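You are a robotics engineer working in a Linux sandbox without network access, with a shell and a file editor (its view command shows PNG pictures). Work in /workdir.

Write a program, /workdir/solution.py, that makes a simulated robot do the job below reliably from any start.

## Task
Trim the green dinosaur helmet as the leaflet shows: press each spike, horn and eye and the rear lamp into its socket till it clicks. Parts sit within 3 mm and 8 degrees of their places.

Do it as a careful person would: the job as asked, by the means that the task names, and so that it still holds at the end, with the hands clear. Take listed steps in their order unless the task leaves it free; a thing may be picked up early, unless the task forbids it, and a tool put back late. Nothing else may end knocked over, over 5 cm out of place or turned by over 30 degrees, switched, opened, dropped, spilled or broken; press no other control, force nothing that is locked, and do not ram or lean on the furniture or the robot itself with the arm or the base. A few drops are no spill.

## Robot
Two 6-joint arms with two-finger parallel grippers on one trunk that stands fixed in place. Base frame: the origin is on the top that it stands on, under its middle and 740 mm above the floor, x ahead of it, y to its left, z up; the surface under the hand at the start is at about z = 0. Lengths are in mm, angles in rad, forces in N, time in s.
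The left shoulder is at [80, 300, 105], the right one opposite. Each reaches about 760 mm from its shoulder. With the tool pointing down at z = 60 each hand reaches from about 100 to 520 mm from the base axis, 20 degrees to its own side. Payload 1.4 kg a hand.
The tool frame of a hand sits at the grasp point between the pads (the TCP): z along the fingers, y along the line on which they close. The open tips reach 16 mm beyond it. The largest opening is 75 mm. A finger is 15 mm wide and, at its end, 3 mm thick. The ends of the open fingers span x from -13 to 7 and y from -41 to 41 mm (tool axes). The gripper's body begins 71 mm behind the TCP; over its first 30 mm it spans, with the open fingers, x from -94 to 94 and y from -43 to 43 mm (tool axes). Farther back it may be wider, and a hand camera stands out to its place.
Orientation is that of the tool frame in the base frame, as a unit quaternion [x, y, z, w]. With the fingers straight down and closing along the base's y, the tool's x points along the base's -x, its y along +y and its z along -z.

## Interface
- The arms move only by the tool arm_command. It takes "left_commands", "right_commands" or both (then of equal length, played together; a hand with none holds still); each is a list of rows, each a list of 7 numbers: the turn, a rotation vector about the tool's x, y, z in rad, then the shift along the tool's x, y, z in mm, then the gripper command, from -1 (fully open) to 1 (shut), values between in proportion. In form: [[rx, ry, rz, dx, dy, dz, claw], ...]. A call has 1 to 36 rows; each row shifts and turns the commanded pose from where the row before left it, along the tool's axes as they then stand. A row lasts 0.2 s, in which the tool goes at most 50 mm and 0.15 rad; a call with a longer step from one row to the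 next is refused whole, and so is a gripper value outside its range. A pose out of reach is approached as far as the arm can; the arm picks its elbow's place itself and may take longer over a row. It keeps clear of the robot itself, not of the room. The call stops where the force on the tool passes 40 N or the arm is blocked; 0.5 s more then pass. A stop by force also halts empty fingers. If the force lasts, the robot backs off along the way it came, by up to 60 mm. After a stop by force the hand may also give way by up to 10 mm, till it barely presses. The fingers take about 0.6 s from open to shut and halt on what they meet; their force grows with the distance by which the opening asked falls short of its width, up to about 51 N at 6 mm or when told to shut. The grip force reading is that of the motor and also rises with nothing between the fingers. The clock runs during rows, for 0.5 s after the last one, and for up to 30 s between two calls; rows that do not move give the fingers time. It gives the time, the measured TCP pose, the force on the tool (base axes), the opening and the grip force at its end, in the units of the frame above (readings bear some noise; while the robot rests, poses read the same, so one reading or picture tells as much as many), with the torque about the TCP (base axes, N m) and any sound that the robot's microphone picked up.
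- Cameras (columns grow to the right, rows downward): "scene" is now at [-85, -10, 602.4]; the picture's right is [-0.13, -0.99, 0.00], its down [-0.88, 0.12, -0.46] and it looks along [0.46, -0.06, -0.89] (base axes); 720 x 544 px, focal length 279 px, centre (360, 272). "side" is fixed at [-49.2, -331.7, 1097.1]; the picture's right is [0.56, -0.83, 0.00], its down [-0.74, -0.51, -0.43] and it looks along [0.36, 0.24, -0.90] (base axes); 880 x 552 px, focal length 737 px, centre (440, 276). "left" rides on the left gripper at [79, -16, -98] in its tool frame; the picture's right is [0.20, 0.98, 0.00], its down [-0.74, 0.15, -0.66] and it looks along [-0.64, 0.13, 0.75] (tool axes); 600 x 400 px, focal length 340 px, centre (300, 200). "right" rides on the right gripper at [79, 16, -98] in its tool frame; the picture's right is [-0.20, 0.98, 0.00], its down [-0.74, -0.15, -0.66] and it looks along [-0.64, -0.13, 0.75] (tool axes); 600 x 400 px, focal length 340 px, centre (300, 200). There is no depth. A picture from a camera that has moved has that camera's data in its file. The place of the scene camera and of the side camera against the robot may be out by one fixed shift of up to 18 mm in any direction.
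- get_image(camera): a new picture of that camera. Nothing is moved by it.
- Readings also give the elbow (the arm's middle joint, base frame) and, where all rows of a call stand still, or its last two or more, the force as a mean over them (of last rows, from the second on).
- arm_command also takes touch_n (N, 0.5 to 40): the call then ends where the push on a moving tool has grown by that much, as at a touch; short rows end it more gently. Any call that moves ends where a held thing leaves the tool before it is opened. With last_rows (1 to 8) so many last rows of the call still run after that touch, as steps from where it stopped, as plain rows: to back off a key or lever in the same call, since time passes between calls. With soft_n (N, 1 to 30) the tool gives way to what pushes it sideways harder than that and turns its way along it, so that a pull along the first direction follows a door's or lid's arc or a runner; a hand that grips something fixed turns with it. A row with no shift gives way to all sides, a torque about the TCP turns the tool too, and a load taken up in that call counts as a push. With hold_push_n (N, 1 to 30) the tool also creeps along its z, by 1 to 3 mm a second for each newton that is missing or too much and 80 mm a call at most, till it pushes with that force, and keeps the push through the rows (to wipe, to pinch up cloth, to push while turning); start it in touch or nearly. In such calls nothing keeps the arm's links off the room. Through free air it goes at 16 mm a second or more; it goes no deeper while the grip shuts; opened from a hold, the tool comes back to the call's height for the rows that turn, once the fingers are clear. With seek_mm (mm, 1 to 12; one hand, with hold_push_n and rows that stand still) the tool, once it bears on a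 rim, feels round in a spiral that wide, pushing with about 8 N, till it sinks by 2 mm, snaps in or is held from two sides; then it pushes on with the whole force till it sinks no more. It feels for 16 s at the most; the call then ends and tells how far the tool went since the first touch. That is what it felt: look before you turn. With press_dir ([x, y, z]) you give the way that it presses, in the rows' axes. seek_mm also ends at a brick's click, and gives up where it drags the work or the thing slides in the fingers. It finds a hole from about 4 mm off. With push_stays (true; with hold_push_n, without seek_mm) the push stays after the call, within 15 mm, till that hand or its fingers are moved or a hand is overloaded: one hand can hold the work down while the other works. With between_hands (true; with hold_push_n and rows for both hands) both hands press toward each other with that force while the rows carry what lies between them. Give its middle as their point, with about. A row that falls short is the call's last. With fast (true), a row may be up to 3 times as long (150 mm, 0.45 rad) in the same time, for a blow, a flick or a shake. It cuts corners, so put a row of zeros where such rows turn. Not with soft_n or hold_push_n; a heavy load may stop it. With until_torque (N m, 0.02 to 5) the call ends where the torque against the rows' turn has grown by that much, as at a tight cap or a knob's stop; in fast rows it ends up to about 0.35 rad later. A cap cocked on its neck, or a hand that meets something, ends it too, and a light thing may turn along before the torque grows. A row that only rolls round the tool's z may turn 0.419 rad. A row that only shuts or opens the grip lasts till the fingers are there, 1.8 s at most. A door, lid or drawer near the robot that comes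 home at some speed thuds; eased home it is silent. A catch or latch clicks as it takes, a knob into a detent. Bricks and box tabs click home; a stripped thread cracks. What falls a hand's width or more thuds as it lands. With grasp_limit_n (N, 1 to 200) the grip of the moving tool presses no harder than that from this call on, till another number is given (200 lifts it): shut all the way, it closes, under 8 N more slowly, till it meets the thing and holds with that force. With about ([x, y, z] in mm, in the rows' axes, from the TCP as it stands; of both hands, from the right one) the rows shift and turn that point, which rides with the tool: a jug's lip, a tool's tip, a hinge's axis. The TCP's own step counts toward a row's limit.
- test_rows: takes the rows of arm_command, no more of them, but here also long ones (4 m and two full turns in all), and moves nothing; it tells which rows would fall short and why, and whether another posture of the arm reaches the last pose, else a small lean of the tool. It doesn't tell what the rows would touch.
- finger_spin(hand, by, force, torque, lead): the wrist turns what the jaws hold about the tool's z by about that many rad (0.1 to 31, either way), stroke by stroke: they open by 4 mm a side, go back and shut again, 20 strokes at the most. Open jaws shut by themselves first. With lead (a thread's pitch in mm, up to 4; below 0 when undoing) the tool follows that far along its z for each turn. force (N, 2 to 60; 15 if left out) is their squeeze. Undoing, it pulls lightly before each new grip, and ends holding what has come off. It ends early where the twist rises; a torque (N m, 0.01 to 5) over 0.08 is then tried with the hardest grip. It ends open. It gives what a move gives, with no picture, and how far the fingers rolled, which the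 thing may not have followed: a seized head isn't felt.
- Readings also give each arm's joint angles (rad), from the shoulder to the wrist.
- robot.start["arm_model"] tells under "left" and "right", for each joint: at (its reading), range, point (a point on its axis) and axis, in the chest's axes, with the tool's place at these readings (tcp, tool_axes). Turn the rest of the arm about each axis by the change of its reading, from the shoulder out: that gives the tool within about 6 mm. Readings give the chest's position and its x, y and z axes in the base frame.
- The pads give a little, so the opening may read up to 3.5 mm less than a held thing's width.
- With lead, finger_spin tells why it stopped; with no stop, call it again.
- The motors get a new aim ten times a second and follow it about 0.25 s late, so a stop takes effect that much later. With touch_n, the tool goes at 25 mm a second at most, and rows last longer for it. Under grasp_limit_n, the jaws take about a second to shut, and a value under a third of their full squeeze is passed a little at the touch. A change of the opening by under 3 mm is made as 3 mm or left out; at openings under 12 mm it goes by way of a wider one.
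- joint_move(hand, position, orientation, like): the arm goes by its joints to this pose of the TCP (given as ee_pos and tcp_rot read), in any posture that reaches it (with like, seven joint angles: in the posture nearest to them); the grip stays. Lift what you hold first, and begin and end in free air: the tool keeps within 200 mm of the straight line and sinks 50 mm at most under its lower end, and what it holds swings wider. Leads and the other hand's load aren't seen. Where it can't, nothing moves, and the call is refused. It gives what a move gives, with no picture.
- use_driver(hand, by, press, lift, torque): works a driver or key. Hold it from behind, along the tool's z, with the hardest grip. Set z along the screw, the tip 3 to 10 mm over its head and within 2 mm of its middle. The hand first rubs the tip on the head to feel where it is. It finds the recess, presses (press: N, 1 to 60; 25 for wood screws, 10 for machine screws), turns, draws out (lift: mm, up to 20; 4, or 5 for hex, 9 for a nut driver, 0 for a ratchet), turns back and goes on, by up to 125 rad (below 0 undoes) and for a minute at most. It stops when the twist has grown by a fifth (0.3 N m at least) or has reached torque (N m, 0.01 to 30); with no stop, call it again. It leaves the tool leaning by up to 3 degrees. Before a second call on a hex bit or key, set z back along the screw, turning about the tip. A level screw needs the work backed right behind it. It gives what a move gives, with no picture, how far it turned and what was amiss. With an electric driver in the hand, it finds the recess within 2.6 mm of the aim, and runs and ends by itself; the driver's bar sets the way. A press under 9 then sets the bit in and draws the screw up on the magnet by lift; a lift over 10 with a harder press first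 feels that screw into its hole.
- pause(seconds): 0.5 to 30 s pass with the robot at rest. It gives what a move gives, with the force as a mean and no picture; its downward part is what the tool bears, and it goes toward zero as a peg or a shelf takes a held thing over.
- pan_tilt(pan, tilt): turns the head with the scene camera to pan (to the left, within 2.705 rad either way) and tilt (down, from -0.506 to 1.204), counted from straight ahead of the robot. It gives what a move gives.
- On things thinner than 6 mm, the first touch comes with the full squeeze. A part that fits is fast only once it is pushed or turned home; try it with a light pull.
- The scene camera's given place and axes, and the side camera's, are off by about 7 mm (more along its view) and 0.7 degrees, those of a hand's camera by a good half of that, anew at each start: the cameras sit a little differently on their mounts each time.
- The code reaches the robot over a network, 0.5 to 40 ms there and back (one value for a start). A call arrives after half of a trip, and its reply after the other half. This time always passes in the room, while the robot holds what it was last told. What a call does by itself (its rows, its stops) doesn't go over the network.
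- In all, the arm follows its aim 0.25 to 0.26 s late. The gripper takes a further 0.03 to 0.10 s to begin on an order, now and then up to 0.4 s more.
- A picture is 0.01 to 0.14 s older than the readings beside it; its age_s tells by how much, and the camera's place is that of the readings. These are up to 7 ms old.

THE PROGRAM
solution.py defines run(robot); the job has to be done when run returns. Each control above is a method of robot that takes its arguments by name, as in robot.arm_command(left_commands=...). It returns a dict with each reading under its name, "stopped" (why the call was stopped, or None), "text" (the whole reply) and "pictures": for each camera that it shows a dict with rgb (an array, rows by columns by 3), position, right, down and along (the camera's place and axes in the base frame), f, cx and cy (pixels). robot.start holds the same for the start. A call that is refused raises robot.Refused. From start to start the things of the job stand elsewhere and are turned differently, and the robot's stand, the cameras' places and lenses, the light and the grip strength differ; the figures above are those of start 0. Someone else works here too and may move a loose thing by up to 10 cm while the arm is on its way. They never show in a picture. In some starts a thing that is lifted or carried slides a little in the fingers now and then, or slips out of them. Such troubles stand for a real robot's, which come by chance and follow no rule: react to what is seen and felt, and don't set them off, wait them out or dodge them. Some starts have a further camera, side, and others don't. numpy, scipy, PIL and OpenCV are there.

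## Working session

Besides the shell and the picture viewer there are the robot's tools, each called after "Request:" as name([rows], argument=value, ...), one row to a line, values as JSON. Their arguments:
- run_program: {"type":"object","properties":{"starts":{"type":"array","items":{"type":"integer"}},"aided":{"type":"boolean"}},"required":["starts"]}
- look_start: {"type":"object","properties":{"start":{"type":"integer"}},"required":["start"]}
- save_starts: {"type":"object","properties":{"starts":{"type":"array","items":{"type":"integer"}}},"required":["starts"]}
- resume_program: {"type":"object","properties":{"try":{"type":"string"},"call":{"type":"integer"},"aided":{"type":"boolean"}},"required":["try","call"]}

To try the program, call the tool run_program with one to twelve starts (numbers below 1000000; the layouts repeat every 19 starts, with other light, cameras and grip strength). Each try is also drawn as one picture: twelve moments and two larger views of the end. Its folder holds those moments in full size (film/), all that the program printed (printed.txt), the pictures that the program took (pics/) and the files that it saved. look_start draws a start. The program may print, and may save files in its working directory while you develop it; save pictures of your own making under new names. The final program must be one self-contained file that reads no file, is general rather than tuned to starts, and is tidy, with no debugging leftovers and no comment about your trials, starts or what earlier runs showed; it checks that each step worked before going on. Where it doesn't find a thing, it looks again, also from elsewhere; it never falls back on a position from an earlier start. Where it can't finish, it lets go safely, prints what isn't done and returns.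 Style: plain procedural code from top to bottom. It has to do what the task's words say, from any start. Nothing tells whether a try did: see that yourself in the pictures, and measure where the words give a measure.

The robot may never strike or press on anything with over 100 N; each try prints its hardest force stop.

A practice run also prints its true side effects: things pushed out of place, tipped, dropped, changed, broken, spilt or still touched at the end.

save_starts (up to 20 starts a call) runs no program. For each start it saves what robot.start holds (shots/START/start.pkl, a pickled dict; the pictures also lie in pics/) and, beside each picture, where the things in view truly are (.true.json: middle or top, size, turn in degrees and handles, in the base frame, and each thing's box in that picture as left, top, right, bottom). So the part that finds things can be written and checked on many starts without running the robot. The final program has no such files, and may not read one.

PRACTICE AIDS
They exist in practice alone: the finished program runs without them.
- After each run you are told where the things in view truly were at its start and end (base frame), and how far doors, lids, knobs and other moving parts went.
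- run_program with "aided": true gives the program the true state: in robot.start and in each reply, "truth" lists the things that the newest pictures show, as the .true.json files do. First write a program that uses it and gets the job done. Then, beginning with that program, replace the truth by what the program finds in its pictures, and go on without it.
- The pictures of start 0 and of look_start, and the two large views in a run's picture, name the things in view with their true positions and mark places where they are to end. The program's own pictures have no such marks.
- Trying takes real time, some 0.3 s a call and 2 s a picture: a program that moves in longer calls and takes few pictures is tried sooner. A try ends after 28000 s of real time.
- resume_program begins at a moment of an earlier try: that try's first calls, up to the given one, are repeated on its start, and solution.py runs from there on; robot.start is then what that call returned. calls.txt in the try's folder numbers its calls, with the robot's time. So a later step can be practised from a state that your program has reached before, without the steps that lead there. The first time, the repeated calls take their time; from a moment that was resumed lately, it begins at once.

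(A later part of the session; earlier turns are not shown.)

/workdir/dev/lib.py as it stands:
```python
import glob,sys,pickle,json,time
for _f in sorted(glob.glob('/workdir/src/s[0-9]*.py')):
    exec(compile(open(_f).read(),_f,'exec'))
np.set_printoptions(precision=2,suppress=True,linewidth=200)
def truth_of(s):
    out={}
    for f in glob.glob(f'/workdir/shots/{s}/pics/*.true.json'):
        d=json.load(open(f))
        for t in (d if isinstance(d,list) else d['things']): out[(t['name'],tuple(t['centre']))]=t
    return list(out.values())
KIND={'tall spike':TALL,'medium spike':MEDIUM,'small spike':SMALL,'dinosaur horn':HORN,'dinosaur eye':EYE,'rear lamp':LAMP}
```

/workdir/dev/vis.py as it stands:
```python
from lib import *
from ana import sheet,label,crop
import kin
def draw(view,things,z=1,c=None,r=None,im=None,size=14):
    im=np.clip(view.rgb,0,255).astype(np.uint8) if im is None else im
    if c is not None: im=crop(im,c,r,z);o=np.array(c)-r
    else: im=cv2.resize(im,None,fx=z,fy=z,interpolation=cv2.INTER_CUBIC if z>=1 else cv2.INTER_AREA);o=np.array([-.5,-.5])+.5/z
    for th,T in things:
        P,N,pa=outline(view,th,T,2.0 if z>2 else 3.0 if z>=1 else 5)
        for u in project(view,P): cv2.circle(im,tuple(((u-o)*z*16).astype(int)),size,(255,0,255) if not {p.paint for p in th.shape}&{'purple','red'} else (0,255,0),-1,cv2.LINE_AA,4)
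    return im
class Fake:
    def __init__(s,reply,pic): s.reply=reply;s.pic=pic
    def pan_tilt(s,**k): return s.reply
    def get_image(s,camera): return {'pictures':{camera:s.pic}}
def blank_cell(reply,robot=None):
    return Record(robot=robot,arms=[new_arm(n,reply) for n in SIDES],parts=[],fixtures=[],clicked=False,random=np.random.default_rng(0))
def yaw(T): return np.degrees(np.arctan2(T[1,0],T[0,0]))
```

```bash
cd /workdir; cat src/s91_parts.py src/s6_views.py; cat dev/trace.py dev/sm.py dev/res.py
```

```text
# ---------------------------------------------------------------- finding the parts

RESTING_SPREAD = spread((0.035, 0.035, 0.14), (3.5, 3.5, 0.8))


def floor_under(cell, place):
    """Height of what a thing at that place would rest on."""
    for thing in cell.trays + [cell.jig]:
        reach = thing.shape[0].points.max(0)
        if (abs(apply(inv(thing.T), place)[:2]) < reach[:2]).all():
            return reach[2]
    return 0.0


def attitudes(cell, kind, view, pixel):
    """For each way in which a part of that kind may rest where the picture shows it, its poses."""
    groups = []
    for R in kind.rests:
        upright = abs(R[2, 2]) > 0.99
        yaws = [0.0] * 2 if upright and kind.round else np.arange(10 if upright else 20) * np.pi / 10
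        height = resting(kind, R, np.zeros(3))[2] @ (0, 0, 0.4 * kind.height, 1)
        floor = floor_under(cell, on_level(view, pixel, height + 9))
        place = on_level(view, pixel, floor + height) - height * EZ
        groups.append([resting(kind, rot(EZ, yaw) @ R, place) for yaw in yaws])
    place = on_level(view, pixel, TRAY_TOP + 0.4 * kind.height)
    for hole in np.vstack([apply(tray.T, TRAY_HOLES) for tray in cell.trays]):
        if norm((hole - place)[:2]) < 20:
            groups.append([pose(rot(EZ, yaw), hole) for yaw in np.arange(1 if kind.round else 10) * np.pi / 10])
    return groups


def weigh(cell, guess, views):
    """Fit a guess to several pictures in turn; its score tells how well it explains them."""
    scores, counts = [0.0], [1e-6]
    for view in views:
        found = fit(view, guess, cell.random, 200)
        if found.count > 15:
            miss = step_between(guess.T, found.T)
            surprise = miss @ np.linalg.solve(joint_spread(view, guess.T, guess.cov), miss)
            if found.score > 0.3:
                adopt(view, guess, found, camera=False)
            scores.append(found.score - 0.004 * surprise)
            counts.append(found.count)
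    guess.score = np.average(scores, weights=counts)
    return guess


def merit(guess):
    """Above zero where a guess fits well enough; a horn's outline is the easiest to find by chance."""
    return guess.score - (0.66 if guess.kind is HORN else 0.5)


def first_guess(cell, kind, view, T, part):
    guess, cov = body(kind.shape, T, RESTING_SPREAD, kind=kind, stands_for=part), spread((0.02, 0.02, 0.14), (5, 5, 0.8))
    found, guess.score = coarse_fit(view, guess, T, joint_spread(view, T, cov), cell.random, 100)
    guess.T = pose(rot(EZ, step_between(T, found)[2]) @ T[:3, :3], on_level(view, project(view, found[:3, 3]), T[2, 3]))
    return guess


def examine(cell, kinds, views, pixel, part=None):
    """The best guess for what shows at that pixel of the first view."""
    guesses = []
    for kind in kinds:
        for poses in attitudes(cell, kind, views[0], pixel):
            group = sorted((first_guess(cell, kind, views[0], T, part) for T in poses), key=lambda guess: -guess.score)
            guesses += [weigh(cell, guess, views) for guess in group[:2 if kind.round else 3]]
    return max(guesses, key=merit)


def presence(cell, view, tint):
    """For each pixel, how much of a small part's area round it has the tint."""
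    layer = tinted(view, tint) * (1 - cv2.dilate(footprint(view, cell.leaflet), window(view, 10)))
    if tint == 'pale':
        layer *= 1 - 0.75 * np.float32(cv2.dilate(footprint(view, cell.jig), window(view, 8)))
    return cv2.blur(cv2.blur(layer, window(view, 13).shape), window(view, 13).shape)


def leads(cell, views, tint):
    """Places where a part of that tint may be, the likeliest first, each with the view and pixel that show it."""
    found, layers = [], [presence(cell, view, tint) for view in views]
    for view, layer in zip(views, layers):
        pixels = np.argwhere((layer > 0.15) & (layer == cv2.dilate(layer, window(view, 22))))[:, ::-1]
        pixels = pixels[np.unique(pixels // 12, axis=0, return_index=True)[1]]
        for pixel in pixels[~covered(view, on_level(view, pixels, 26.0), by_parts=False)]:
            place = on_level(view, pixel, 16 + floor_under(cell, on_level(view, pixel, 34.0)))
            if (place > TABLE_SPOTS[0] - 40)[:2].all() and (place < TABLE_SPOTS[-1] + 40)[:2].all():
                found.append(Record(view=view, pixel=pixel, place=place))
    if not found:
        return []
    places, votes, weights = np.array([lead.place for lead in found]), 0.0, 0.5
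    for view, layer in zip(views, layers):
        weight = ~covered(view, places + 6 * EZ, by_parts=False) / np.maximum(norm(places - view.C[:3, 3]) / 400, 1) ** 2
        votes += weight * sample(cv2.dilate(layer, window(view, 12)), project(view, places))
        weights += weight
    return [found[k] for k in np.argsort(-votes / weights) if votes[k] > 0.1 * weights[k]]


def lost_parts(cell, tint=None):
    return [part for part in cell.parts if part.T is None and tint in (None, part.kind.tint)]


def middle_of(part):
    return apply(part.T, (0, 0, 0.4 * part.kind.height))


def accounted_for(cell, lead):
    known = [part for part in cell.parts if part.T is not None]
    return hidden(lead.view.C[:3, 3], on_level(lead.view, lead.pixel[None], 0.0), known, 3.0)[0]


def spot_parts(cell, views, patience):
    """Follow up the leads in these views until no part is missing."""
    for tint in dict.fromkeys(part.kind.tint for part in lost_parts(cell)):
        kinds, tried, found = [kind for kind in KINDS if kind.tint == tint], [], leads(cell, views, tint)
        for lead in found:
            if not lost_parts(cell, tint) or len(tried) >= patience:
                break
            if any(norm(lead.place - place) < 16 for place in tried) or accounted_for(cell, lead):
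                continue
            tried.append(lead.place)
            lead = min((other for other in found if norm(other.place - lead.place) < 12),
                       key=lambda other: norm(other.place - other.view.C[:3, 3]))
            others = [view for view in views if view is not lead.view and not covered(view, lead.place[None] + 6 * EZ)[0]]
            others.sort(key=lambda view: norm(lead.place - view.C[:3, 3]))
            guess = examine(cell, kinds, [lead.view] + others[:2], lead.pixel)
            apart = all(norm(middle_of(guess) - middle_of(part)) > 14 for part in cell.parts if part.T is not None)
            for part in [part for part in lost_parts(cell) if part.kind is guess.kind][:1]:
                if merit(guess) > 0 and apart:
                    part.T, part.cov, part.checked = guess.T, guess.cov, False
            for view in [lead.view] + others[:2]:
                view.layers.clear()


def look_at(cell, target, direction, distance):
    """A picture of that place from about that direction, by the arm on its side unless that has a poor view."""
    first = cell.arms[int(target[1] < cell.helmet.T[1, 3] / 2)]
    for limit, arm in itertools.product((2.6, np.inf), (first, other_arm(cell, first))):
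        park(cell, other_arm(cell, arm))
        goal, cost = viewpoint(cell, arm, target, direction, distance, 18.0 if distance < 250 else 60.0)
        if cost < limit:
            travel(cell, arm, goal, opening=60.0)
            return look(cell, arm)
    raise Setback('a place is out of sight of both hands')


def search(cell, wanted, views=(), near=None):
    """Look over the table, always where the most is left unseen, until the wanted parts are found."""
    spots = TABLE_SPOTS[::3] + 24 * EZ
    reach = np.min([norm(spots - arm.base[:3, 3]) for arm in cell.arms], 0)
    unseen = (clearance(spots[:, None], 0.0, cell.fixtures) > 2) * np.clip((640 - reach) / 100, 0, 1)
    if near is not None:
        unseen *= 1 + 60 * np.exp(-(norm(spots[:, :2] - near[:2]) / 120) ** 2)
    around, fresh = norm(spots[:, None] - spots) < 110, []
    for _ in range(24):
        if all(part.T is not None for part in wanted):
            return
        for view in views:
            unseen *= np.where(covered(view, spots - 10 * EZ) | (norm(spots - view.C[:3, 3]) > 480), 1.0, 0.3)
        best = np.argmax((around @ unseen) * (unseen > 0))
        unseen[around[best]] *= 0.6
        try:
            views = [look_at(cell, spots[best], EZ + cell.random.normal(0, 0.2, 3), 290.0)]
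        except Setback:
            views = []
            continue
        fresh = fresh[-5:] + views
        spot_parts(cell, fresh, 4)


def inspect(cell, part):
    """Make sure of a part's attitude from two close views; if it isn't there, it is lost."""
    target, turn = middle_of(part), cell.random.uniform(0, 2 * np.pi)
    views = [look_at(cell, target, rot(EZ, turn) @ direction, 205.0) for direction in ((0.25, 0, 1), (-0.6, 0.6, 1))]
    kinds = [kind for kind in KINDS if kind.tint == part.kind.tint]
    unmoved = weigh(cell, body(part.shape, part.T, RESTING_SPREAD, kind=part.kind, stands_for=part), views)
    guess = max(examine(cell, kinds, views, project(views[0], target), part), unmoved, key=merit)
    if merit(guess) < -0.03 or guess.kind is not part.kind:
        lose(part)
        spot_parts(cell, views, 3)
        raise Setback(f'a {part.kind.name} is not where it was')
    part.T, part.cov, part.checked = guess.T, guess.cov, True
    for other in cell.parts:
        if other is not part and other.T is not None and other.socket is None and norm(middle_of(other) - target) < 80:
            other.cov = RESTING_SPREAD
            weigh(cell, other, views)


def lose(part):
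    part.T, part.last_place, part.checked = None, part.T[:3, 3], False


def survey(cell):
    """Calibrate the arms and find the fixtures, the trays' holes and all parts."""
    raise_arms(cell)
    find_fixtures(cell)
    views = [view_of(cell, shot) for shot in study_cell(cell)]
    refit_leaflet(cell, views)
    spot_parts(cell, views, 14)
    for tray in cell.trays:
        find_holes(cell, tray, views)
    search(cell, cell.parts, views)


# ---------------------------------------------------------------- pictures

def camera_mount(side, errors):
    right, down, along = [(0.2035 * side, 0.979, 0), (-0.738, 0.1535 * side, -0.657), (-0.6435, 0.134 * side, 0.754)]
    return nudged(frame((78.6, -16.3 * side, -98.0), along, right), errors[..., 6:12])


def camera_pose(side, q, errors):
    chain = Record(side=side, base=calibrated_base(side, errors))
    return forward(chain, q + joint_errors(side, q, errors))[0] @ camera_mount(side, errors)


def hidden(eye, points, obstacles, margin=0.0, short=3.0, beyond=False):
    """Which points an obstacle hides from the eye (or, with beyond, also backs)."""
    blocked = np.zeros(len(points), bool)
    eye = np.broadcast_to(eye, points.shape)
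    for thing in obstacles:
        local = inv(thing.T)
        start, end = apply(local, eye), apply(local, points)
        for piece in solids(thing.shape):
            middle = (piece.points.min(0) + piece.points.max(0)) / 2
            near = norm(np.cross(middle - start, unit(end - start))) < norm(piece.points - middle).max() + margin
            if near.any():
                slope = (end - start)[near] @ piece.normals.T + 1e-9
                cross = (piece.reach + margin - start[near] @ piece.normals.T) / slope
                enter, leave = np.where(slope < 0, cross, 0).max(1), np.where(slope > 0, cross, 9).min(1)
                blocked[near] |= enter < np.minimum(leave, 9 if beyond else 1 - short / norm(end - start)[near])
    return blocked


def viewpoint(cell, arm, target, direction, distance, room=25.0, subject=None, roll=None):
    """Tool pose from which the hand's camera has a free sight of the target from about that direction; its cost."""
    obstacles = obstacles_for(cell, arm)
    directions = unit(unit(direction) + cell.random.normal(0, 1, (160, 3)) * np.linspace(0, 0.6, 160)[:, None])
    eyes = target + distance * cell.random.uniform(0.9, 1.15, (160, 1)) * directions
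    rim = np.r_[[(0, 0, 0)], 14 * np.eye(3), -14 * np.eye(3)[:2]]
    blocked = hidden(np.repeat(eyes, len(rim), 0), np.tile(target + rim, (len(eyes), 1)),
                     [thing for thing in obstacles if thing is not subject]).reshape(len(eyes), -1).mean(1)
    rolls = pose(rot(EZ, np.arange(20) * np.pi / 10) @ rot(EX, -0.17 - 25 / distance))
    tools = frame(eyes, -directions, (1, 0.3, 0.01))[:, None] @ rolls @ inv(camera_mount(arm.side, arm.errors))
    q = inverse(arm, tools)
    costs = (2.5 * norm(directions - unit(direction)) + 4 * blocked)[:, None]
    costs = costs + (norm((q - true_joints(arm)) * JOINT_LEVERS) / 1200 if roll is None else 0.4 * abs(q[..., 5] - roll))
    costs = np.where((joint_margin(arm, q) > 0.08) & (eyes[:, None, 2] > 60), costs, np.inf).ravel()
    order = np.argsort(costs)[:np.isfinite(costs).sum()]
    for first in range(0, len(order), 150):
        batch = order[first:first + 150]
        free = batch[arm_clearance(arm, q.reshape(-1, 6)[batch], tool_balls(arm), obstacles, room + 1) > room]
        if len(free):
            return tools.reshape(-1, 4, 4)[free[0]], costs[free[0]]
    return None, np.inf


def new_view(picture, C, cov, blockers, parts=()):
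    """A picture with its camera's pose, how unsure that is, and what may hide things: (body, margin) and parts."""
    return Record(rgb=picture['rgb'], f=picture['f'], C=C, cov=cov, blockers=blockers, parts=parts,
                  centre=np.array([picture['cx'], picture['cy']]) - 0.5, layers={})


def covered(view, points, but=None, by_parts=True):
    """Which points something other than that thing hides."""
    blocked = ~in_picture(view, project(view, points))
    for other, margin in view.blockers + [(part, 0.5) for part in view.parts if by_parts and part.T is not None]:
        if other is not but and not blocked.all():
            blocked[~blocked] = hidden(view.C[:3, 3], points[~blocked], [other], margin, 0.5 if margin > 0 else 4.0)
    return blocked


def footprint(view, thing):
    """The pixels that a thing covers."""
    mask = np.zeros(view.rgb.shape[:2], np.uint8)
    for piece in solids(thing.shape):
        ends = apply(thing.T, piece.edges.reshape(-1, 3)).reshape(-1, 2, 3)
        points = np.linspace(ends[:, 0], ends[:, 1], 9).reshape(-1, 3)
        points = points[apply(inv(view.C), points)[:, 2] > 40]
        if len(points):
            cv2.fillConvexPoly(mask, cv2.convexHull(np.int32(project(view, points))), 1)
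    return mask


def project(view, points):
    local = apply(inv(view.C), points)
    return local[..., :2] / np.maximum(local[..., 2:], 1.0) * view.f + view.centre


def in_picture(view, pixels, border=3):
    return ((pixels > border) & (pixels < np.array(view.rgb.shape[1::-1]) - 1 - border)).all(-1)


def on_level(view, pixels, z):
    """Where the rays through the pixels come down to that height."""
    rays = np.insert((np.asarray(pixels) - view.centre) / view.f, 2, 1.0, axis=-1) @ view.C[:3, :3].T
    return view.C[:3, 3] + rays * (z - view.C[2, 3]) / np.minimum(rays[..., 2:], -1e-3)


def sample(image, pixels):
    places = pixels.reshape(-1, pixels.shape[-2], 2).astype(np.float32)
    values = cv2.remap(image, places, None, cv2.INTER_LINEAR, borderMode=cv2.BORDER_REPLICATE)
    return values.reshape(pixels.shape[:-1] + image.shape[2:])


import pickle, time, sys, traceback, os
np.set_printoptions(precision=1, suppress=True, linewidth=220, floatmode='fixed')
G_ = globals(); TR = Record(now=0.0, n=0, sends=[], cell=None, truth={}, t0=time.time(), last=None, fit=None, calls=0)
os.makedirs('ov', exist_ok=True); LOG = open('trace.txt', 'w')
def log(*a): print(f'{TR.now:5.0f} #{TR.calls}', *a, file=LOG, flush=True)
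class Spy:
    def __init__(s, r): s.r = r; s.Refused = r.Refused; s.start = r.start
    def __getattr__(s, n):
        def f(**k):
            r = getattr(s.r, n)(**k); TR.calls += 1
            if 'time' in r: TR.now = r['time']; TR.last = r
            if r.get('truth'): TR.truth = r['truth']
            if 'heard' in r.get('text', ''): log('HEARD', [l for l in r['text'].split('\n') if 'heard' in l])
            if r.get('stopped'): log('STOP', r['stopped'])
            return r
        return f
def wrap(name):
    def deco(fn):
        old = G_[name]; G_[name] = lambda *a, **k: fn(old, *a, **k)
    return deco
def overlay(view, things, tag):
    im = np.ascontiguousarray(view.rgb).copy()
    for th, T in things:
        for u in project(view, outline(view, th, T, 4.0)[0]):
            cv2.circle(im, tuple((u * 16).astype(int)), 12, (0, 255, 255) if th.shape[0].paint in ('purple', 'black') else (255, 0, 255), -1, cv2.LINE_AA, 4)
    TR.n += 1; cv2.imwrite(f'ov/{TR.n:03d}_{tag}.jpg', im[:, :, ::-1], [1, 90]); return f'ov{TR.n}'
def dstep(s): return f'{np.degrees(s[:3])}{s[3:]}'
def snap(cell, name):
    keep = cell.robot, [a.sights for a in cell.arms], [k.grips for k in KINDS]; cell.robot = None
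    for k in KINDS: k.grips = None
    try: pickle.dump(cell, open(name + '.pkl', 'wb'))
    finally:
        cell.robot = keep[0]
        for k, g in zip(KINDS, keep[2]): k.grips = g
@wrap('fit')
def _(old, *a, **k):
    TR.fit = old(*a, **k); return TR.fit
@wrap('send')
def _(old, cell, arm, aims, **k):
    q0, a0 = arm.q, arm.aim
    try: old(cell, arm, aims, **k)
    finally: TR.sends.append((TR.calls, arm.name, sys._getframe(3).f_code.co_name, sys._getframe(2).f_code.co_name, q0, a0, np.array(aims), arm.q, TR.last[arm.name + '_contact_force'], TR.last[arm.name + '_moment']))
@wrap('survey')
def _(old, cell):
    TR.cell = cell; old(cell); snap(cell, 'survey'); log('SURVEY', [p.kind.name for p in lost_parts(cell)], [len(t.holes) for t in cell.trays])
@wrap('look_at')
def _(old, cell, target, d, dist):
    v = old(cell, target, d, dist)
    if dist > 250: log('search', target)
    return v
@wrap('inspect')
def _(old, cell, part, *a):
    T = part.T; old(cell, part, *a); log('inspect', part.kind.name, part.T[:3, 3], f'tilt {np.degrees(np.arccos(min(part.T[2, 2], 1))):.0f}', 'moved', (part.T - T)[:3, 3])
@wrap('examine')
def _(old, cell, kinds, views, pixel, part=None):
    g = old(cell, kinds, views, pixel, part); log(' examine', g.kind.name, f'{g.score:.2f}', g.T[:3, 3], overlay(views[0], [(g, g.T)], 'exam')); return g
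@wrap('anchor')
def _(old, cell, arm, view, thing, least):
    T0, P0 = view.hand.T, thing.T; ok = old(cell, arm, view, thing, least); f = TR.fit
    if f.count: log(' anchor', thing.shape[0].paint, f'{f.score:.2f}/{f.count}', 'hand', dstep(step_between(T0, view.hand.T)), 'thing', dstep(step_between(P0, thing.T)) if hasattr(thing, 'kind') else '', overlay(view, [(thing, thing.T)], 'part') if hasattr(thing, 'kind') or not ok else '')
    if f.count: view.anchored = thing
    return ok
@wrap('see_held')
def _(old, cell, arm, view):
    H = arm.in_hand
    try: old(cell, arm, view)
    finally: log(' held', f'{TR.fit.score:.2f}/{TR.fit.count} w{arm.opening:.1f}', 'change', dstep(step_between(H, arm.in_hand)), 'vs plan', dstep(step_between(inv(arm.held.kind.grips.T[arm.grip]), arm.in_hand)), overlay(view, [(t, t.T) for t in [arm.held] + ([view.anchored] if hasattr(view, 'anchored') else [])], 'held'))
def desc(p):
    g, st = p.part.kind.grips, p.station
    return f"{p.part.kind.name} {p.arm.name} w{g.width[p.grip]:.0f} p{np.degrees(g.pitch[p.grip]):.0f} c{g.cost[p.grip]:.1f} ->{'S' if st.socket else 'H' if st.holder else 'T'} {p.cost:.1f} {p.goal[:3, 3]}"
@wrap('pick')
def _(old, cell, plan):
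    snap(cell, f'c{TR.calls}'); log('PICK', desc(plan)); old(cell, plan)
@wrap('deliver')
def _(old, cell, plan):
    snap(cell, f'c{TR.calls}'); log('DELIVER', desc(plan)); old(cell, plan)
@wrap('settle')
def _(old, cell, arm, goal):
    n = TR.calls; m = old(cell, arm, goal); TR.settled = goal; log(f'  settle {TR.calls - n} {m:.1f}'); return m
@wrap('see_landing')
def _(old, cell, arm, holder, goal):
    r = peg_end(arm, goal); a = apply(inv(goal) @ TR.settled @ arm.in_hand, -PEG * EZ); l = old(cell, arm, holder, goal); log('  TAP from', a, 'read', r, 'seen', l); return l
@wrap('push')
def _(old, cell, arm, T, point, up, forces):
    s = G_['send']
    def send_(cell, arm, aims):
        s(cell, arm, aims); F = np.array(TR.last[arm.name + '_contact_force']); d = step_between(T, tool_pose(arm))
        log('  push', f'F {F @ up:.1f} side {norm(F - up * (F @ up)):.1f} depth {d[3:] @ up:.1f} side {norm(np.cross(d[3:], up)):.1f} turn {np.degrees(norm(d[:3])):.1f} w{arm.opening:.1f}')
    G_['send'] = send_
    try: r = old(cell, arm, T, point, up, forces)
    finally: G_['send'] = s
    log('CLICK' if cell.clicked else 'NOCLICK'); return r
_Setback_init = Setback.__init__
def _init(s, *a): Exception.__init__(s, *a); log('SETBACK', *a)
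Setback.__init__ = _init
def print(*a, file=None, **k):
    import builtins
    if file is None: log('PRINT', *a)
    else: builtins.print(*a, file=file, **k)
_run = run
def run(robot):
    import builtins
    try: _run(Spy(robot))
    except Exception: log(traceback.format_exc()); builtins.print(traceback.format_exc().split('\n')[-2])
    finally:
        pickle.dump(TR.sends, open('sends.pkl', 'wb'))
        builtins.print('real', round(time.time() - TR.t0), 'sim', round(TR.now), 'clicked', sum(p.socket is not None for p in TR.cell.parts))
import sys,re,glob
# usage: sm.py 016 [starts...] [-a]: compact story; without -a only troubles
run=sys.argv[1];allp='-a' in sys.argv;S=[a for a in sys.argv[2:] if a!='-a']
for d in sorted(glob.glob(f'/workdir/runs/{run}_start*'),key=lambda d:int(d.split('start')[-1])):
    s=d.split('start')[-1]
    if S and s not in S: continue
    items=[];taps=[]
    for l in open(d+'/trace.txt'):
        m=re.match(r'\s*(\d+) #(\d+) +(.*)',l)
        if not m:
            items.append([l.rstrip()[:150],1,0]);continue
        n,t=m.group(2),m.group(3)
        t=t.replace(' spike','').replace('right','R').replace('left','L')
        if t.startswith('PICK'): items.append([f"#{n} "+re.sub(r' ->.*','',t[5:]),0,0])
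        elif t.startswith('DELIVER'):
            if not items or '->' in items[-1][0] or items[-1][1]: items.append([f"#{n} again",0,0])
            items[-1][0]+=f" #{n}"+re.search(r' ->\w',t).group(0)
        elif t.startswith('TAP'): items[-1][2]+=1
        elif t.startswith(('SETBACK','NOCLICK','Traceback')) or 'thud' in t:
            t=t.replace('SETBACK ','').replace('the ','')[:70]
            if not items: items.append(['',0,0])
            if t not in items[-1][0]: items[-1][0]+=f' !#{n} {t}'
            items[-1][1]=1
        elif t.startswith('SURVEY'): items.append([t,'[]' not in t,0])
    print(f'== {s}',open(d+'/printed.txt').read().strip().split('\n')[-1][:60],'taps',''.join(str(min(i[2],9)) for i in items if i[2]))
    for t,bad,k in items:
        if bad or allp or k>4: print('  ',t[:260],f'[{k}]' if k else '')
# usage: res.py 011_0 384 experiment.py  -> solution.py with the cell snapshot embedded; the experiment defines go(cell)
from lib import *
import base64,zlib,subprocess
cell=pickle.load(open(f'/workdir/runs/{sys.argv[1].replace("_","_start")}/{"c"+sys.argv[2] if sys.argv[2].isdigit() else sys.argv[2]}.pkl','rb'))
for p in cell.parts: p.kind=p.kind.name;p.shape=None
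for s in cell.sockets: s.kind=s.kind.name
cell.helmet.shape=cell.leaflet.shape=cell.jig.shape=cell.fixtures[3].shape=None
for t in cell.trays: t.shape=t.shape[1:]
blob=base64.b64encode(zlib.compress(pickle.dumps(cell),9)).decode()
open('/tmp/res_tail.py','w').write(f'''
def _run(robot):
    import base64, zlib
    cell = pickle.loads(zlib.decompress(base64.b64decode({blob!r})))
    K = {{k.name: k for k in KINDS}}
    for p in cell.parts: p.kind = K[p.kind]; p.shape = p.kind.shape
    for s in cell.sockets: s.kind = K[s.kind]
    for k in KINDS: k.grips = grips_of(k)
    cell.helmet.shape, cell.leaflet.shape, cell.jig.shape, cell.fixtures[3].shape = HELMET, LEAFLET, JIG, ROBOT_STAND
    for t in cell.trays: t.shape = TRAY + t.shape
    cell.robot = robot; TR.cell = cell; TR.calls = {int(sys.argv[2]) if sys.argv[2].isdigit() else 0}
    for arm in cell.arms:
        for k, v in vars(new_arm(arm.name, {{arm.name + '_joint angles': np.ones(7), arm.name + '_tcp_rot': [0, 0, 0, 1], arm.name + '_ee_pos': [0, 0, 0], arm.name + '_grip_width': 0}})).items():
            if not hasattr(arm, k): setattr(arm, k, v)
    go(cell)
''')
print(subprocess.run(['/workdir/dev/build.sh','dev/trace.py','/tmp/res_tail.py',sys.argv[3]],capture_output=True,text=True))
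```

```bash
cd /workdir; cat src/s2_shapes.py src/s3_room.py
```

```text
# ---------------------------------------------------------------- shapes
# A shape is a list of convex pieces. A flat piece (a mark) is only seen; a solid one also stands in the way.

AROUND = unit(np.delete(grid(*[(-1, 0, 1)] * 3), 13, 0))


def solid(points, paint=None):
    hull = ConvexHull(points)
    a, b, c = hull.points[hull.simplices].transpose(1, 0, 2)
    normals = hull.equations[np.argsort(-norm(np.cross(b - a, c - a))), :3]
    normals = np.r_[normals, AROUND]
    normals = normals[np.unique(np.round(normals * 3.4), axis=0, return_index=True)[1]]
    face, corner = np.nonzero(hull.neighbors > np.arange(len(a))[:, None])
    ends = hull.simplices[face[:, None], (corner[:, None] + (1, 2)) % 3]
    points = hull.points[hull.vertices]
    return Record(points=points, paint=paint, facing=None, normals=normals, reach=(points @ normals.T).max(0),
                  edges=hull.points[ends], faces=hull.equations[np.c_[face, hull.neighbors[face, corner]]])


def mark(points, facing, paint):
    return Record(points=points, paint=paint, facing=facing, edges=np.stack([points, np.roll(points, 1, 0)], 1))


def flat(T, outline):
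    return apply(T, stack((outline, 0)))


def rounded(half_x, half_y, radius):
    """Outline of a rectangle with round corners."""
    rim = circle(16) @ rot(EZ, np.pi / 16)[:2, :2]
    return np.sign(rim) * (half_x - radius, half_y - radius) + rim * radius * 1.02


def stack(*layers):
    """Corners of a body from its outlines at several heights."""
    return np.vstack([np.c_[outline, np.full(len(outline), z)] for outline, z in layers])


def turned(*profile):
    return stack(*[(circle(24) * radius, z) for radius, z in profile])


def box(low, high):
    return grid(*zip(low, high))


def solids(shape):
    return [piece for piece in shape if piece.facing is None]


def corners(shape):
    return np.vstack([piece.points for piece in solids(shape)])


def body(shape, T, cov=None, **more):
    return Record(shape=shape, T=T, cov=cov, **more)


# A part's origin is the middle of its foot, its peg points along -z and x is to lie along the crest.
PEG, SEAT = 11.0, 1.0


def tab(paint):
    return solid(stack((rounded(5.0, 1.8, 0.01), 0), (rounded(5.0, 1.8, 0.01), 1 - PEG),
                       (rounded(4.4, 1.2, 0.01), -PEG)), paint)


def peg(paint):
    return solid(turned((2.85, 0), (2.85, 1 - PEG), (2.2, -PEG)), paint)


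def slab(half_x, half_y, bottom, top, bevel, paint):
    wide, narrow = rounded(half_x, half_y, 3.1), rounded(half_x - bevel, half_y - bevel, 2.1)
    return solid(stack((narrow, bottom), (wide, bottom + bevel), (wide, top - bevel), (narrow, top)), paint)


def pinch(turn, width, across, along, firm=True):
    """Two opposite faces: their turn about the peg, their distance and the points at which pads may bear."""
    return Record(R=rot(EZ, turn), width=width, face=grid(across, along), firm=firm)


def part_kind(name, tint, height, shape, rests, lying, pinches, is_round=False):
    """Rests are the attitudes in which a part may be found, lying those in which it may be put down."""
    points = corners(shape)
    return Record(name=name, tint=tint, height=height, shape=shape, rests=rests, lying=lying, pinches=pinches,
                  round=is_round, probes=np.unique(points[(points @ AROUND.T).argmax(0)], axis=0), grips=None)


def spike_kind(name, paint, shoulder, height):
    def profile(inset):
        sides = grid((inset - 13.5, 13.5 - inset), (inset, shoulder))
        return np.r_[sides, circle(12)[:7] * (4.0 - inset) + (0, height - 4.0)]

    blade = stack((profile(0.7), -6.0), (profile(0), -5.3), (profile(0), 5.3), (profile(0.7), 6.0))[:, [0, 2, 1]]
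    slant = np.arctan2(13.5, height - 4 - shoulder) - np.arcsin(4 / np.hypot(13.5, height - 4 - shoulder))
    faces = pinch(0.0, 12.0, np.arange(-12, 13, 2), np.arange(1, height, 2))
    faces.face = faces.face[abs(faces.face[:, 0]) < 12.6 - (faces.face[:, 1] - shoulder) * np.tan(slant)]
    edges = pinch(np.pi / 2, 27.0, np.arange(-5, 6, 2), np.arange(1.5, shoulder, 2), firm=False)
    rests = [rot(EX, np.pi / 2), rot(EY, np.pi / 2 + slant), rot(EY, np.pi / 2)]
    return part_kind(name, paint, height, [solid(blade, paint), tab(paint)], rests, rests[:1], [faces, edges])


def horn_kind():
    cone = turned((9.4, 0), (9.45, 15.4), (8.56, 20), (6.64, 28), (3.94, 35.5), (2.7, 38))
    rests = [rot(EY, np.radians(tilt)) for tilt in (0, 68, 90, 102)]
    return part_kind('horn', 'pale', 38.0, [solid(cone, 'cream'), peg('cream')], rests, rests[2:3],
                     [pinch(0.0, 18.9, (-1, 1), np.arange(2, 16, 2))], is_round=True)


def eye_kind():
    ball = turned((13.25, 0), (13.4, 9), (13.04, 13), (11.22, 16.5), (8.0, 19.6))
    shape = [solid(ball, 'white'), peg('white'), mark(turned((7.05, 19.2)), EZ, 'black')]
    rests = [rot(EY, np.radians(tilt)) for tilt in (0, 47, 91, 99, 180)]
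    return part_kind('eye', 'pale', 19.6, shape, rests, rests[2:3],
                     [pinch(0.0, 26.7, (-1, 1), np.arange(2, 13, 2))], is_round=True)


def lamp_kind():
    shape = [slab(10.8, 20.6, 0, 8.7, 1.3, 'black'), slab(9.4, 19.1, 8.7, 17.2, 1.9, 'red'), tab('black')]
    rests = [np.eye(3), rot(EX, np.radians(28)), rot(EY, np.pi / 2), rot(EX, np.pi / 2), rot(EX, np.pi)]
    return part_kind('lamp', 'red', 17.2, shape, rests, rests[2:4],
                     [pinch(0.0, 41.2, np.arange(-7, 8, 2), np.arange(2, 9, 2)),
                      pinch(np.pi / 2, 21.6, np.arange(-7, 8, 2), np.arange(2, 9, 2))])


TALL, MEDIUM = spike_kind('tall spike', 'purple', 16.5, 40.2), spike_kind('medium spike', 'orange', 12.7, 32.5)
SMALL, HORN, EYE, LAMP = spike_kind('small spike', 'yellow', 9.6, 25.5), horn_kind(), eye_kind(), lamp_kind()
KINDS = [TALL, MEDIUM, SMALL, HORN, EYE, LAMP]

# The helmet's origin is on the table under its middle; its teeth are at -x. The steps are in the leaflet's order.
SHELL_AXES, SHELL_MIDDLE = np.array([116.8, 94.8, 112.9]), np.array([0.0, 0.0, 26.9])
CREST = [pose(rot(EY, tilt), (x, 0, z)) for x, z, tilt in [
    (-81.32, 109.86, -0.75), (-55.67, 127.61, -0.48), (-26.03, 138.2, -0.21), (5.54, 140.88, 0.04),
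    (36.73, 135.44, 0.30), (65.26, 122.27, 0.57), (91.75, 99.3, 0.87)]]
STEPS = ([(TALL, CREST[2]), (TALL, CREST[3]), (MEDIUM, CREST[1]), (MEDIUM, CREST[4]),
          (SMALL, CREST[0]), (SMALL, CREST[5])]
         + [(HORN, frame((-35.35, 46.75 * side, 120.87), (-0.35, 0.69 * side, 1))) for side in (1, -1)]
         + [(EYE, frame((-84.21, 41.53 * side, 90.33), (-1.26, 0.91 * side, 1))) for side in (1, -1)]
         + [(LAMP, CREST[6])])
VENTS = [((22.34, 54.68, 115.35), (0.180, 0.652, 0.737), (-0.966, 0.258, 0.008), 23.38),
         ((71.01, 35.75, 105.17), (0.590, 0.430, 0.683), (0.598, -0.801, -0.013), 12.12),
         ((-20.56, 79.05, 83.79), (-0.152, 0.882, 0.445), (-0.985, -0.171, 0.002), 25.49),
         ((49.08, 73.89, 76.72), (0.371, 0.839, 0.398), (-0.916, 0.402, 0.006), 25.38)]


def helmet_shape():
    rings = [(np.cos(a) * circle(72) * SHELL_AXES[:2], np.sin(a) * SHELL_AXES[2])
             for a in np.radians(np.arange(5, 90, 5))]
    rim = circle(36) * (SHELL_AXES[:2] + 1.5)
    shape = [solid(stack(*rings) + SHELL_MIDDLE, 'green'), solid(stack((rim, 14), (rim, 40)))]
    for kind, T in STEPS:
        shape.append(mark(flat(T, circle(16) * 4.13 if kind.round else rounded(6.37, 3.07, 0.5)), T[:3, 2], 'socket'))
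    for (middle, normal, along, length), side in itertools.product(VENTS, (1, -1)):
        T = frame(*np.array([middle, normal, along]) * (1, side, 1))
        rays = flat(T, rounded(length, 4.94, 3.84)) - SHELL_MIDDLE
        rays = np.linspace(rays, np.roll(rays, -1, 0), 4, endpoint=False, axis=1).reshape(-1, 3)
        shape.append(mark(SHELL_MIDDLE + rays / norm(rays / (SHELL_AXES + 0.15))[:, None], T[:3, 2], 'vent'))
    return shape


HELMET = helmet_shape()
JIG = [solid(box((-137.8, -118.1, 0), (137.8, 118.1, 14.5)))]
JIG += [solid(turned((10, 0), (10, 36)) + (x, y, 0)) for x, y in grid((-89, 89), (-77, 77))]
TRAY_TOP, TRAY_HALF = 18.0, (69.8, 104.7)
TRAY_HOLES = grid((-37.5, 37.5), (-70, 0, 70), (TRAY_TOP,))
TRAY = [solid(box((-69.8, -104.7, 0), (69.8, 104.7, TRAY_TOP)), 'blue')]
LEAFLET_FACE, LEAFLET_HALF = pose(rot(EY, -1.095), (-28.5, 0, 133)), (149.5, 210.0)
LEAFLET = [solid(apply(LEAFLET_FACE, box((-149.5, -210, -3), (149.5, 210, 0))), 'paper'),
           solid([(x, y, z) for x, z in ((-85, 0), (45, 255), (97, 0)) for y in (-205, 205)])]
ROBOT_STAND = [solid(turned((55, 0), (55, 90))), solid(np.r_[turned((30, 0)), turned((30, 560)) - (90, 0, 0)]),
               solid(turned((80, 520), (80, 680)) - (90, 0, 0))]
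ROBOT_STAND += [solid(points + (60, 300 * side, 0)) for side in (1, -1)
                for points in (box((-40, -102, 0), (40, 102, 6)), turned((48, 0), (58, 135)))]


# ---------------------------------------------------------------- clearance
# The arm is a set of balls (x, y, z, radius) whose radii include a safety margin.

# A finger's sections from the tip back: depth, back edge, inner face and outer face.
FINGER = np.array([(16.7, -6.9, 0.1, 2.85), (3.2, -19.0, 0.1, 5.33), (-10.7, -31.4, 0.9, 7.7),
                   (-45.0, -60.5, 3.0, 22.0), (-56.0, -84.0, 3.0, 25.0), (-66.0, -94.0, 3.0, 25.0)])
FINGER_FRONT = 4.1
GRIPPER_BALLS = np.r_[np.c_[grid((-82, -57, -32, -7), (-30, 0, 30), (-83,)), np.full(12, 18)],
                      [(-44, 0, z, 37) for z in (-115, -145, -175)],
                      [(x, 0, z, r) for x, z, r in ((5, -130, 16), (30, -122, 17), (55, -114, 20), (84, -105, 22))]]
FAR = 40.0


def finger_section(z):
    """Back edge and thickness of a finger at that depth."""
    depth, back, _, thickness = FINGER[::-1].T
    return np.interp(z, depth, back), np.interp(z, depth, thickness)


def finger_balls():
    balls = []
    for z in (15, 10, 4, -3, -12, -24, -38, -56):
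        back, thickness = finger_section(z)
        radius = thickness / 2
        balls += [(x, radius, z, radius + 0.8 + (15 - z) * 0.05)
                  for x in np.linspace(FINGER_FRONT + 1 - radius, back + radius, 3 if z > 5 else 4)]
    return np.array(balls)


FINGER_BALLS = finger_balls()


def hand_shape(opening):
    """The fingers and the palm as the hand's own camera sees them."""
    sections = [grid((back, FINGER_FRONT), (opening / 2 + inner, opening / 2 + outer), (z,))
                for z, back, inner, outer in FINGER]
    pieces = [solid(np.vstack(sections[first:last]) * (1, side, 1), paint)
              for first, last, paint in ((0, 3, 'black'), (2, 4, 'black'), (3, 6, None)) for side in (1, -1)]
    return pieces + [solid(box((-94, -70, -90), (9, 70, -60)))]


def hand_balls(side, opening):
    finger = FINGER_BALLS + (0, opening / 2, 0, 0)
    gripper = GRIPPER_BALLS.copy()
    gripper[:, 1] -= side * 0.2 * np.maximum(gripper[:, 0], 0)
    return np.r_[finger, finger * (1, -1, 1, 1), gripper]


def arm_balls(arm, q, tool_balls):
    """Middles and radii of the balls of an arm, from the tool's to those of the upper arm."""
    T, links = forward(arm, q)
    blend = [(0, 0, 0, 1), (0, 0, 0.5, 0.5)] + [(0, t, 1 - t, 0) for t in np.linspace(0, 1, 6)]
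    blend += [(t, 1 - t, 0, 0) for t in (0.2, 0.42)]
    radii = [46, 46, 46, 42, 42, 46, 52, 56, 50, 46]
    return np.concatenate([apply(T, tool_balls[:, :3]), blend @ links], -2), np.r_[tool_balls[:, 3], radii]


def clearance(middles, radii, obstacles, far=FAR, floor=0.0):
    """Least gap between each set of balls and the table or the obstacles, up to far."""
    centres = middles.reshape(-1, 3).astype(np.float32)
    radius = np.broadcast_to(radii, middles.shape[:-1]).ravel().astype(np.float32)
    gaps = np.minimum(centres[:, 2] - radius - floor, far)
    x, y, z, reach = *np.ascontiguousarray(centres.T), radius + far
    for thing in obstacles:
        for piece in solids(thing.shape):
            placed = apply(thing.T, piece.points)
            low, high = placed.min(0), placed.max(0)
            near = np.flatnonzero(z - reach < high[2])
            for axis, values in enumerate((x, y)):
                near = near[abs(values[near] - (low + high)[axis] / 2) < (high - low)[axis] / 2 + reach[near]]
            if len(near):
                normals = (piece.normals @ thing.T[:3, :3].T).astype(np.float32)
                levels = (piece.reach + normals @ thing.T[:3, 3]).astype(np.float32)
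                gaps[near] = np.minimum(gaps[near], (normals @ centres[near].T - levels[:, None]).max(0) - radius[near])
    return gaps.reshape(middles.shape[:-1]).min(-1)


def arm_clearance(arm, q, tool_balls, obstacles, far=FAR, floor=0.0):
    """As clearance, for an arm at these true joint angles; its hand must also keep off its own links."""
    middles, radii = arm_balls(arm, q, tool_balls)
    tips = [1, len(FINGER_BALLS) + 1, 2 * len(FINGER_BALLS) + len(GRIPPER_BALLS) - 1]
    own = norm(middles[..., tips, None, :] - middles[..., None, -7:, :]) - radii[tips, None] - radii[-7:]
    return np.minimum(clearance(middles, radii, obstacles, far, floor), own.min((-1, -2)) - 10)


def arm_body(arm, q, margin):
    """An arm as an obstacle."""
    middles, radii = arm_balls(arm, q, hand_balls(arm.side, 75.0))
    middles, radii = np.r_[middles, [arm.base[:3, 3]]], np.r_[radii, 50.0] + margin
    skin = middles[:, None] + radii[:, None, None] * AROUND
    groups = [skin[:-18], skin[-18:-15], skin[-15:-11], skin[-11:-8], skin[-9:-3], skin[-4:]]
    return body([solid(group.reshape(-1, 3)) for group in groups], np.eye(4))


def surroundings(cell, without=None):
    return [thing for thing in cell.fixtures + cell.parts if thing is not without and thing.T is not None]


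def other_arm(cell, arm):
    return cell.arms[arm is cell.arms[0]]
```

```bash
cd /workdir; python dev/sm.py 016; cat dev/plan1.py; cat dev/tr.sh; ls runs/016_start0 | head -50 | tr '\n' ' '; ls shots | tr '\n' ' '
```

```text
== 0 real 2195 sim 1678 clicked 7 taps 231215963111991111111111111
    !#54 a place is out of sight of both hands 
   #282 medium R w12 p45 c0.1 #293 ->S [5]
   #345 small L w27 p55 c2.2 #354 ->H !#423 peg did not find its hole [10]
   #436 small L w27 p55 c2.2 #444 ->H [6]
   #619 horn L w19 p0 c0.0 #627 ->S !#650 a horn is not where it was !#675 a place is out of sight of both hands [1]
   #705 horn L w19 p65 c0.0 #717 ->S !#793 peg did not find its hole [10]
   #793 again #793 ->S !#863 peg did not find its hole [10]
   #876 horn L w19 p60 c0.0 #884 ->S !#898 L arm was stopped: stopped in row 3 (L hand): arm was blocked; command [1]
   #898 again #898 ->S !#901 something holds L arm back 
   #901 again #901 ->S !#904 something holds L arm back 
   #904 again #904 ->S !#907 something holds L arm back 
   #907 again #907 ->S !#925 L arm was stopped: stopped in row 3 (L hand): arm was blocked; command [1]
   #933 eye R w27 p0 c0.0 #942 ->S !#959 NOCLICK !#960 eye did not click [1]
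   #960 again #960 ->S !#978 NOCLICK !#979 eye did not click [1]
   #991 eye R w27 p20 c0.5 #1001 ->S !#1019 NOCLICK !#1020 eye did not click [1]
   #1020 again #1020 ->S !#1036 NOCLICK !#1037 eye did not click [1]
   #1051 eye R w27 p-15 c0.4 #1061 ->S !#1077 NOCLICK !#1078 eye did not click [1]
   #1078 again #1078 ->S !#1094 NOCLICK !#1095 eye did not click [1]
   #1109 eye R w27 p0 c0.4 #1121 ->S !#1139 NOCLICK !#1140 eye did not click [1]
   #1140 again #1140 ->S !#1156 NOCLICK !#1157 eye did not click !#1160 HEARD ['heard: thud'] !#1164 no way to grip lamp !#1164 L hand does not hold horn squarely !#1165 a pose is out of reach [1]
== 2 real 1295 sim 996 clicked 11 taps 1314111711231415
   #275 small R w12 p55 c0.1 #284 ->S [7]
   #389 small R w12 p10 c0.0 #398 ->S !#414 NOCLICK !#415 small did not click [1]
   #618 lamp L w22 p85 c1.0 #626 ->S [5]
== 4 real 2271 sim 1802 clicked 9 taps 22121213995311199919
   #396 small L w27 p55 c2.2 #405 ->H !#469 peg did not find its hole [10]
   #469 again #469 ->H !#538 peg did not find its hole [10]
   #538 again #538 ->H [5]
   #623 horn L w19 p0 c0.0 #631 ->S !#654 a horn is not where it was !#661 a place is out of sight of both hands [1]
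   #749 eye L w27 p60 c0.0 #758 ->S !#834 peg did not find its hole [10]
   #834 again #834 ->S !#909 peg did not find its hole [10]
   #921 eye L w27 p55 c0.0 #930 ->S !#1006 peg did not find its hole [10]
   #1006 again #1006 ->S !#1022 NOCLICK !#1023 eye did not click [1]
   #1023 again #1023 ->T !#1024 HEARD ['heard: thud'] !#1024 L arm was stopped: stopped in row 13 (L hand): held thing L tool; comm !#1024 L hand does not hold eye squarely !#1033 a eye is not where it was 
   #1051 eye L w27 p70 c0.0 #1059 ->T !#1072 a eye is not where it was 
   #1121 eye L w27 p60 c0.0 #1130 ->S !#1211 peg did not find its hole !#1219 no way to grip lamp !#1219 L hand does not hold eye squarely [10]
== 5 real 1733 sim 1401 clicked 9 taps 1312121114199291
   #347 small R w12 p10 c0.0 #359 ->S !#382 no way to grip small [1]
   #465 eye R w27 p-5 c0.0 !#475 fingers do not get down beside eye 
   #481 eye R w27 p-5 c0.0 #492 ->S !#493 something holds R arm back 
   #493 again #493 ->S !#493 no free way for R arm 
   #493 again #493 ->S !#493 no free way for R arm 
   #493 again #493 ->S !#493 no free way for R arm 
   #493 again #493 ->S !#508 no free way for R arm !#515 no way to grip eye [1]
   #543 lamp L w22 p85 c1.0 #551 ->S !#627 peg did not find its hole [10]
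   #627 again #627 ->S !#695 peg did not find its hole [10]
   #707 lamp L w22 p80 c1.3 #718 ->S !#735 a pose is out of reach [2]
   #748 lamp L w22 p85 c1.0 #760 ->S !#830 peg did not find its hole [10]
from vis import *
import lib
def desc(cell,p):
    if p is None: return 'NONE'
    g=p.part.kind.grips;st=p.station
    return f"{p.arm.name[0]} w{g.width[p.grip]:.0f} p{np.degrees(g.pitch[p.grip]):.0f} c{g.cost[p.grip]:.1f} ->{'S' if st.socket else 'H' if st.holder else 'T'} {p.cost:.1f}"
def simulate(cell,s):
    cell.setbacks=0;cell.sockets=[Record(kind=k,T=T) for k,T in STEPS];cell.robot=None
    for p in cell.parts: p.kind=[k for k in KINDS if k.name==p.kind.name][0];p.last_place=None
    for kind in KINDS:
        while open_sockets(cell,kind):
            t0=time.time();part,socket=next_pair(cell,kind);out=[f'{s} {kind.name[:6]:6s} ({part.T[0,3]:.0f},{part.T[1,3]:.0f}) t{np.degrees(np.arccos(np.clip(part.T[2,2],-1,1))):.0f}']
            for _ in range(5):
                p=plan_transfer(cell,part,socket);out.append(desc(cell,p))
                if p is None: break
                part.T=p.goal
                if p.station.socket: break
            part.T,part.socket=seat_of(cell,socket),socket
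            print(' | '.join(out),f'{time.time()-t0:.1f}s')
if __name__=='__main__':
  for s in map(int,sys.argv[1:]):
    cell,shots,marks,truth=pickle.load(open(f'/tmp/c010_{s}.pkl','rb'))
    cell.parts+=[body(k.shape,None,kind=k,socket=None) for k,_ in STEPS]
    for t in cell.trays: t.holes=TRAY_HOLES;t.shape=TRAY
    V=[view_of(cell,shots[i]) for i in sorted(shots)[:22]]
    refit_leaflet(cell,V);spot_parts(cell,V,14)
    for t in cell.trays: find_holes(cell,t,V)
    simulate(cell,s)
#!/bin/bash
# tr.sh 016_0 from to [grep pattern]
awk -v a=$2 -v b=$3 '{n=substr($2,2)+0} n>=a&&n<=b' /workdir/runs/${1/_/_start}/trace.txt | grep -E "${4:-.}" | grep -v PRINT | cut -c7-${W:-175} | sed 's/  */ /g; s/\[ /[/g'
c1001.pkl c1020.pkl c1037.pkl c1051.pkl c1061.pkl c1078.pkl c108.pkl c1095.pkl c1109.pkl c1121.pkl c1140.pkl c120.pkl c154.pkl c163.pkl c176.pkl c185.pkl c199.pkl c212.pkl c238.pkl c249.pkl c263.pkl c271.pkl c282.pkl c293.pkl c345.pkl c354.pkl c423.pkl c436.pkl c444.pkl c489.pkl c501.pkl c537.pkl c548.pkl c562.pkl c573.pkl c587.pkl c596.pkl c619.pkl c627.pkl c681.pkl c692.pkl c705.pkl c71.pkl c717.pkl c79.pkl c793.pkl c863.pkl c876.pkl c884.pkl c898.pkl 0 1 10 11 12 13 14 15 16 17 18 2 3 4 5 6 7 8 9 
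```

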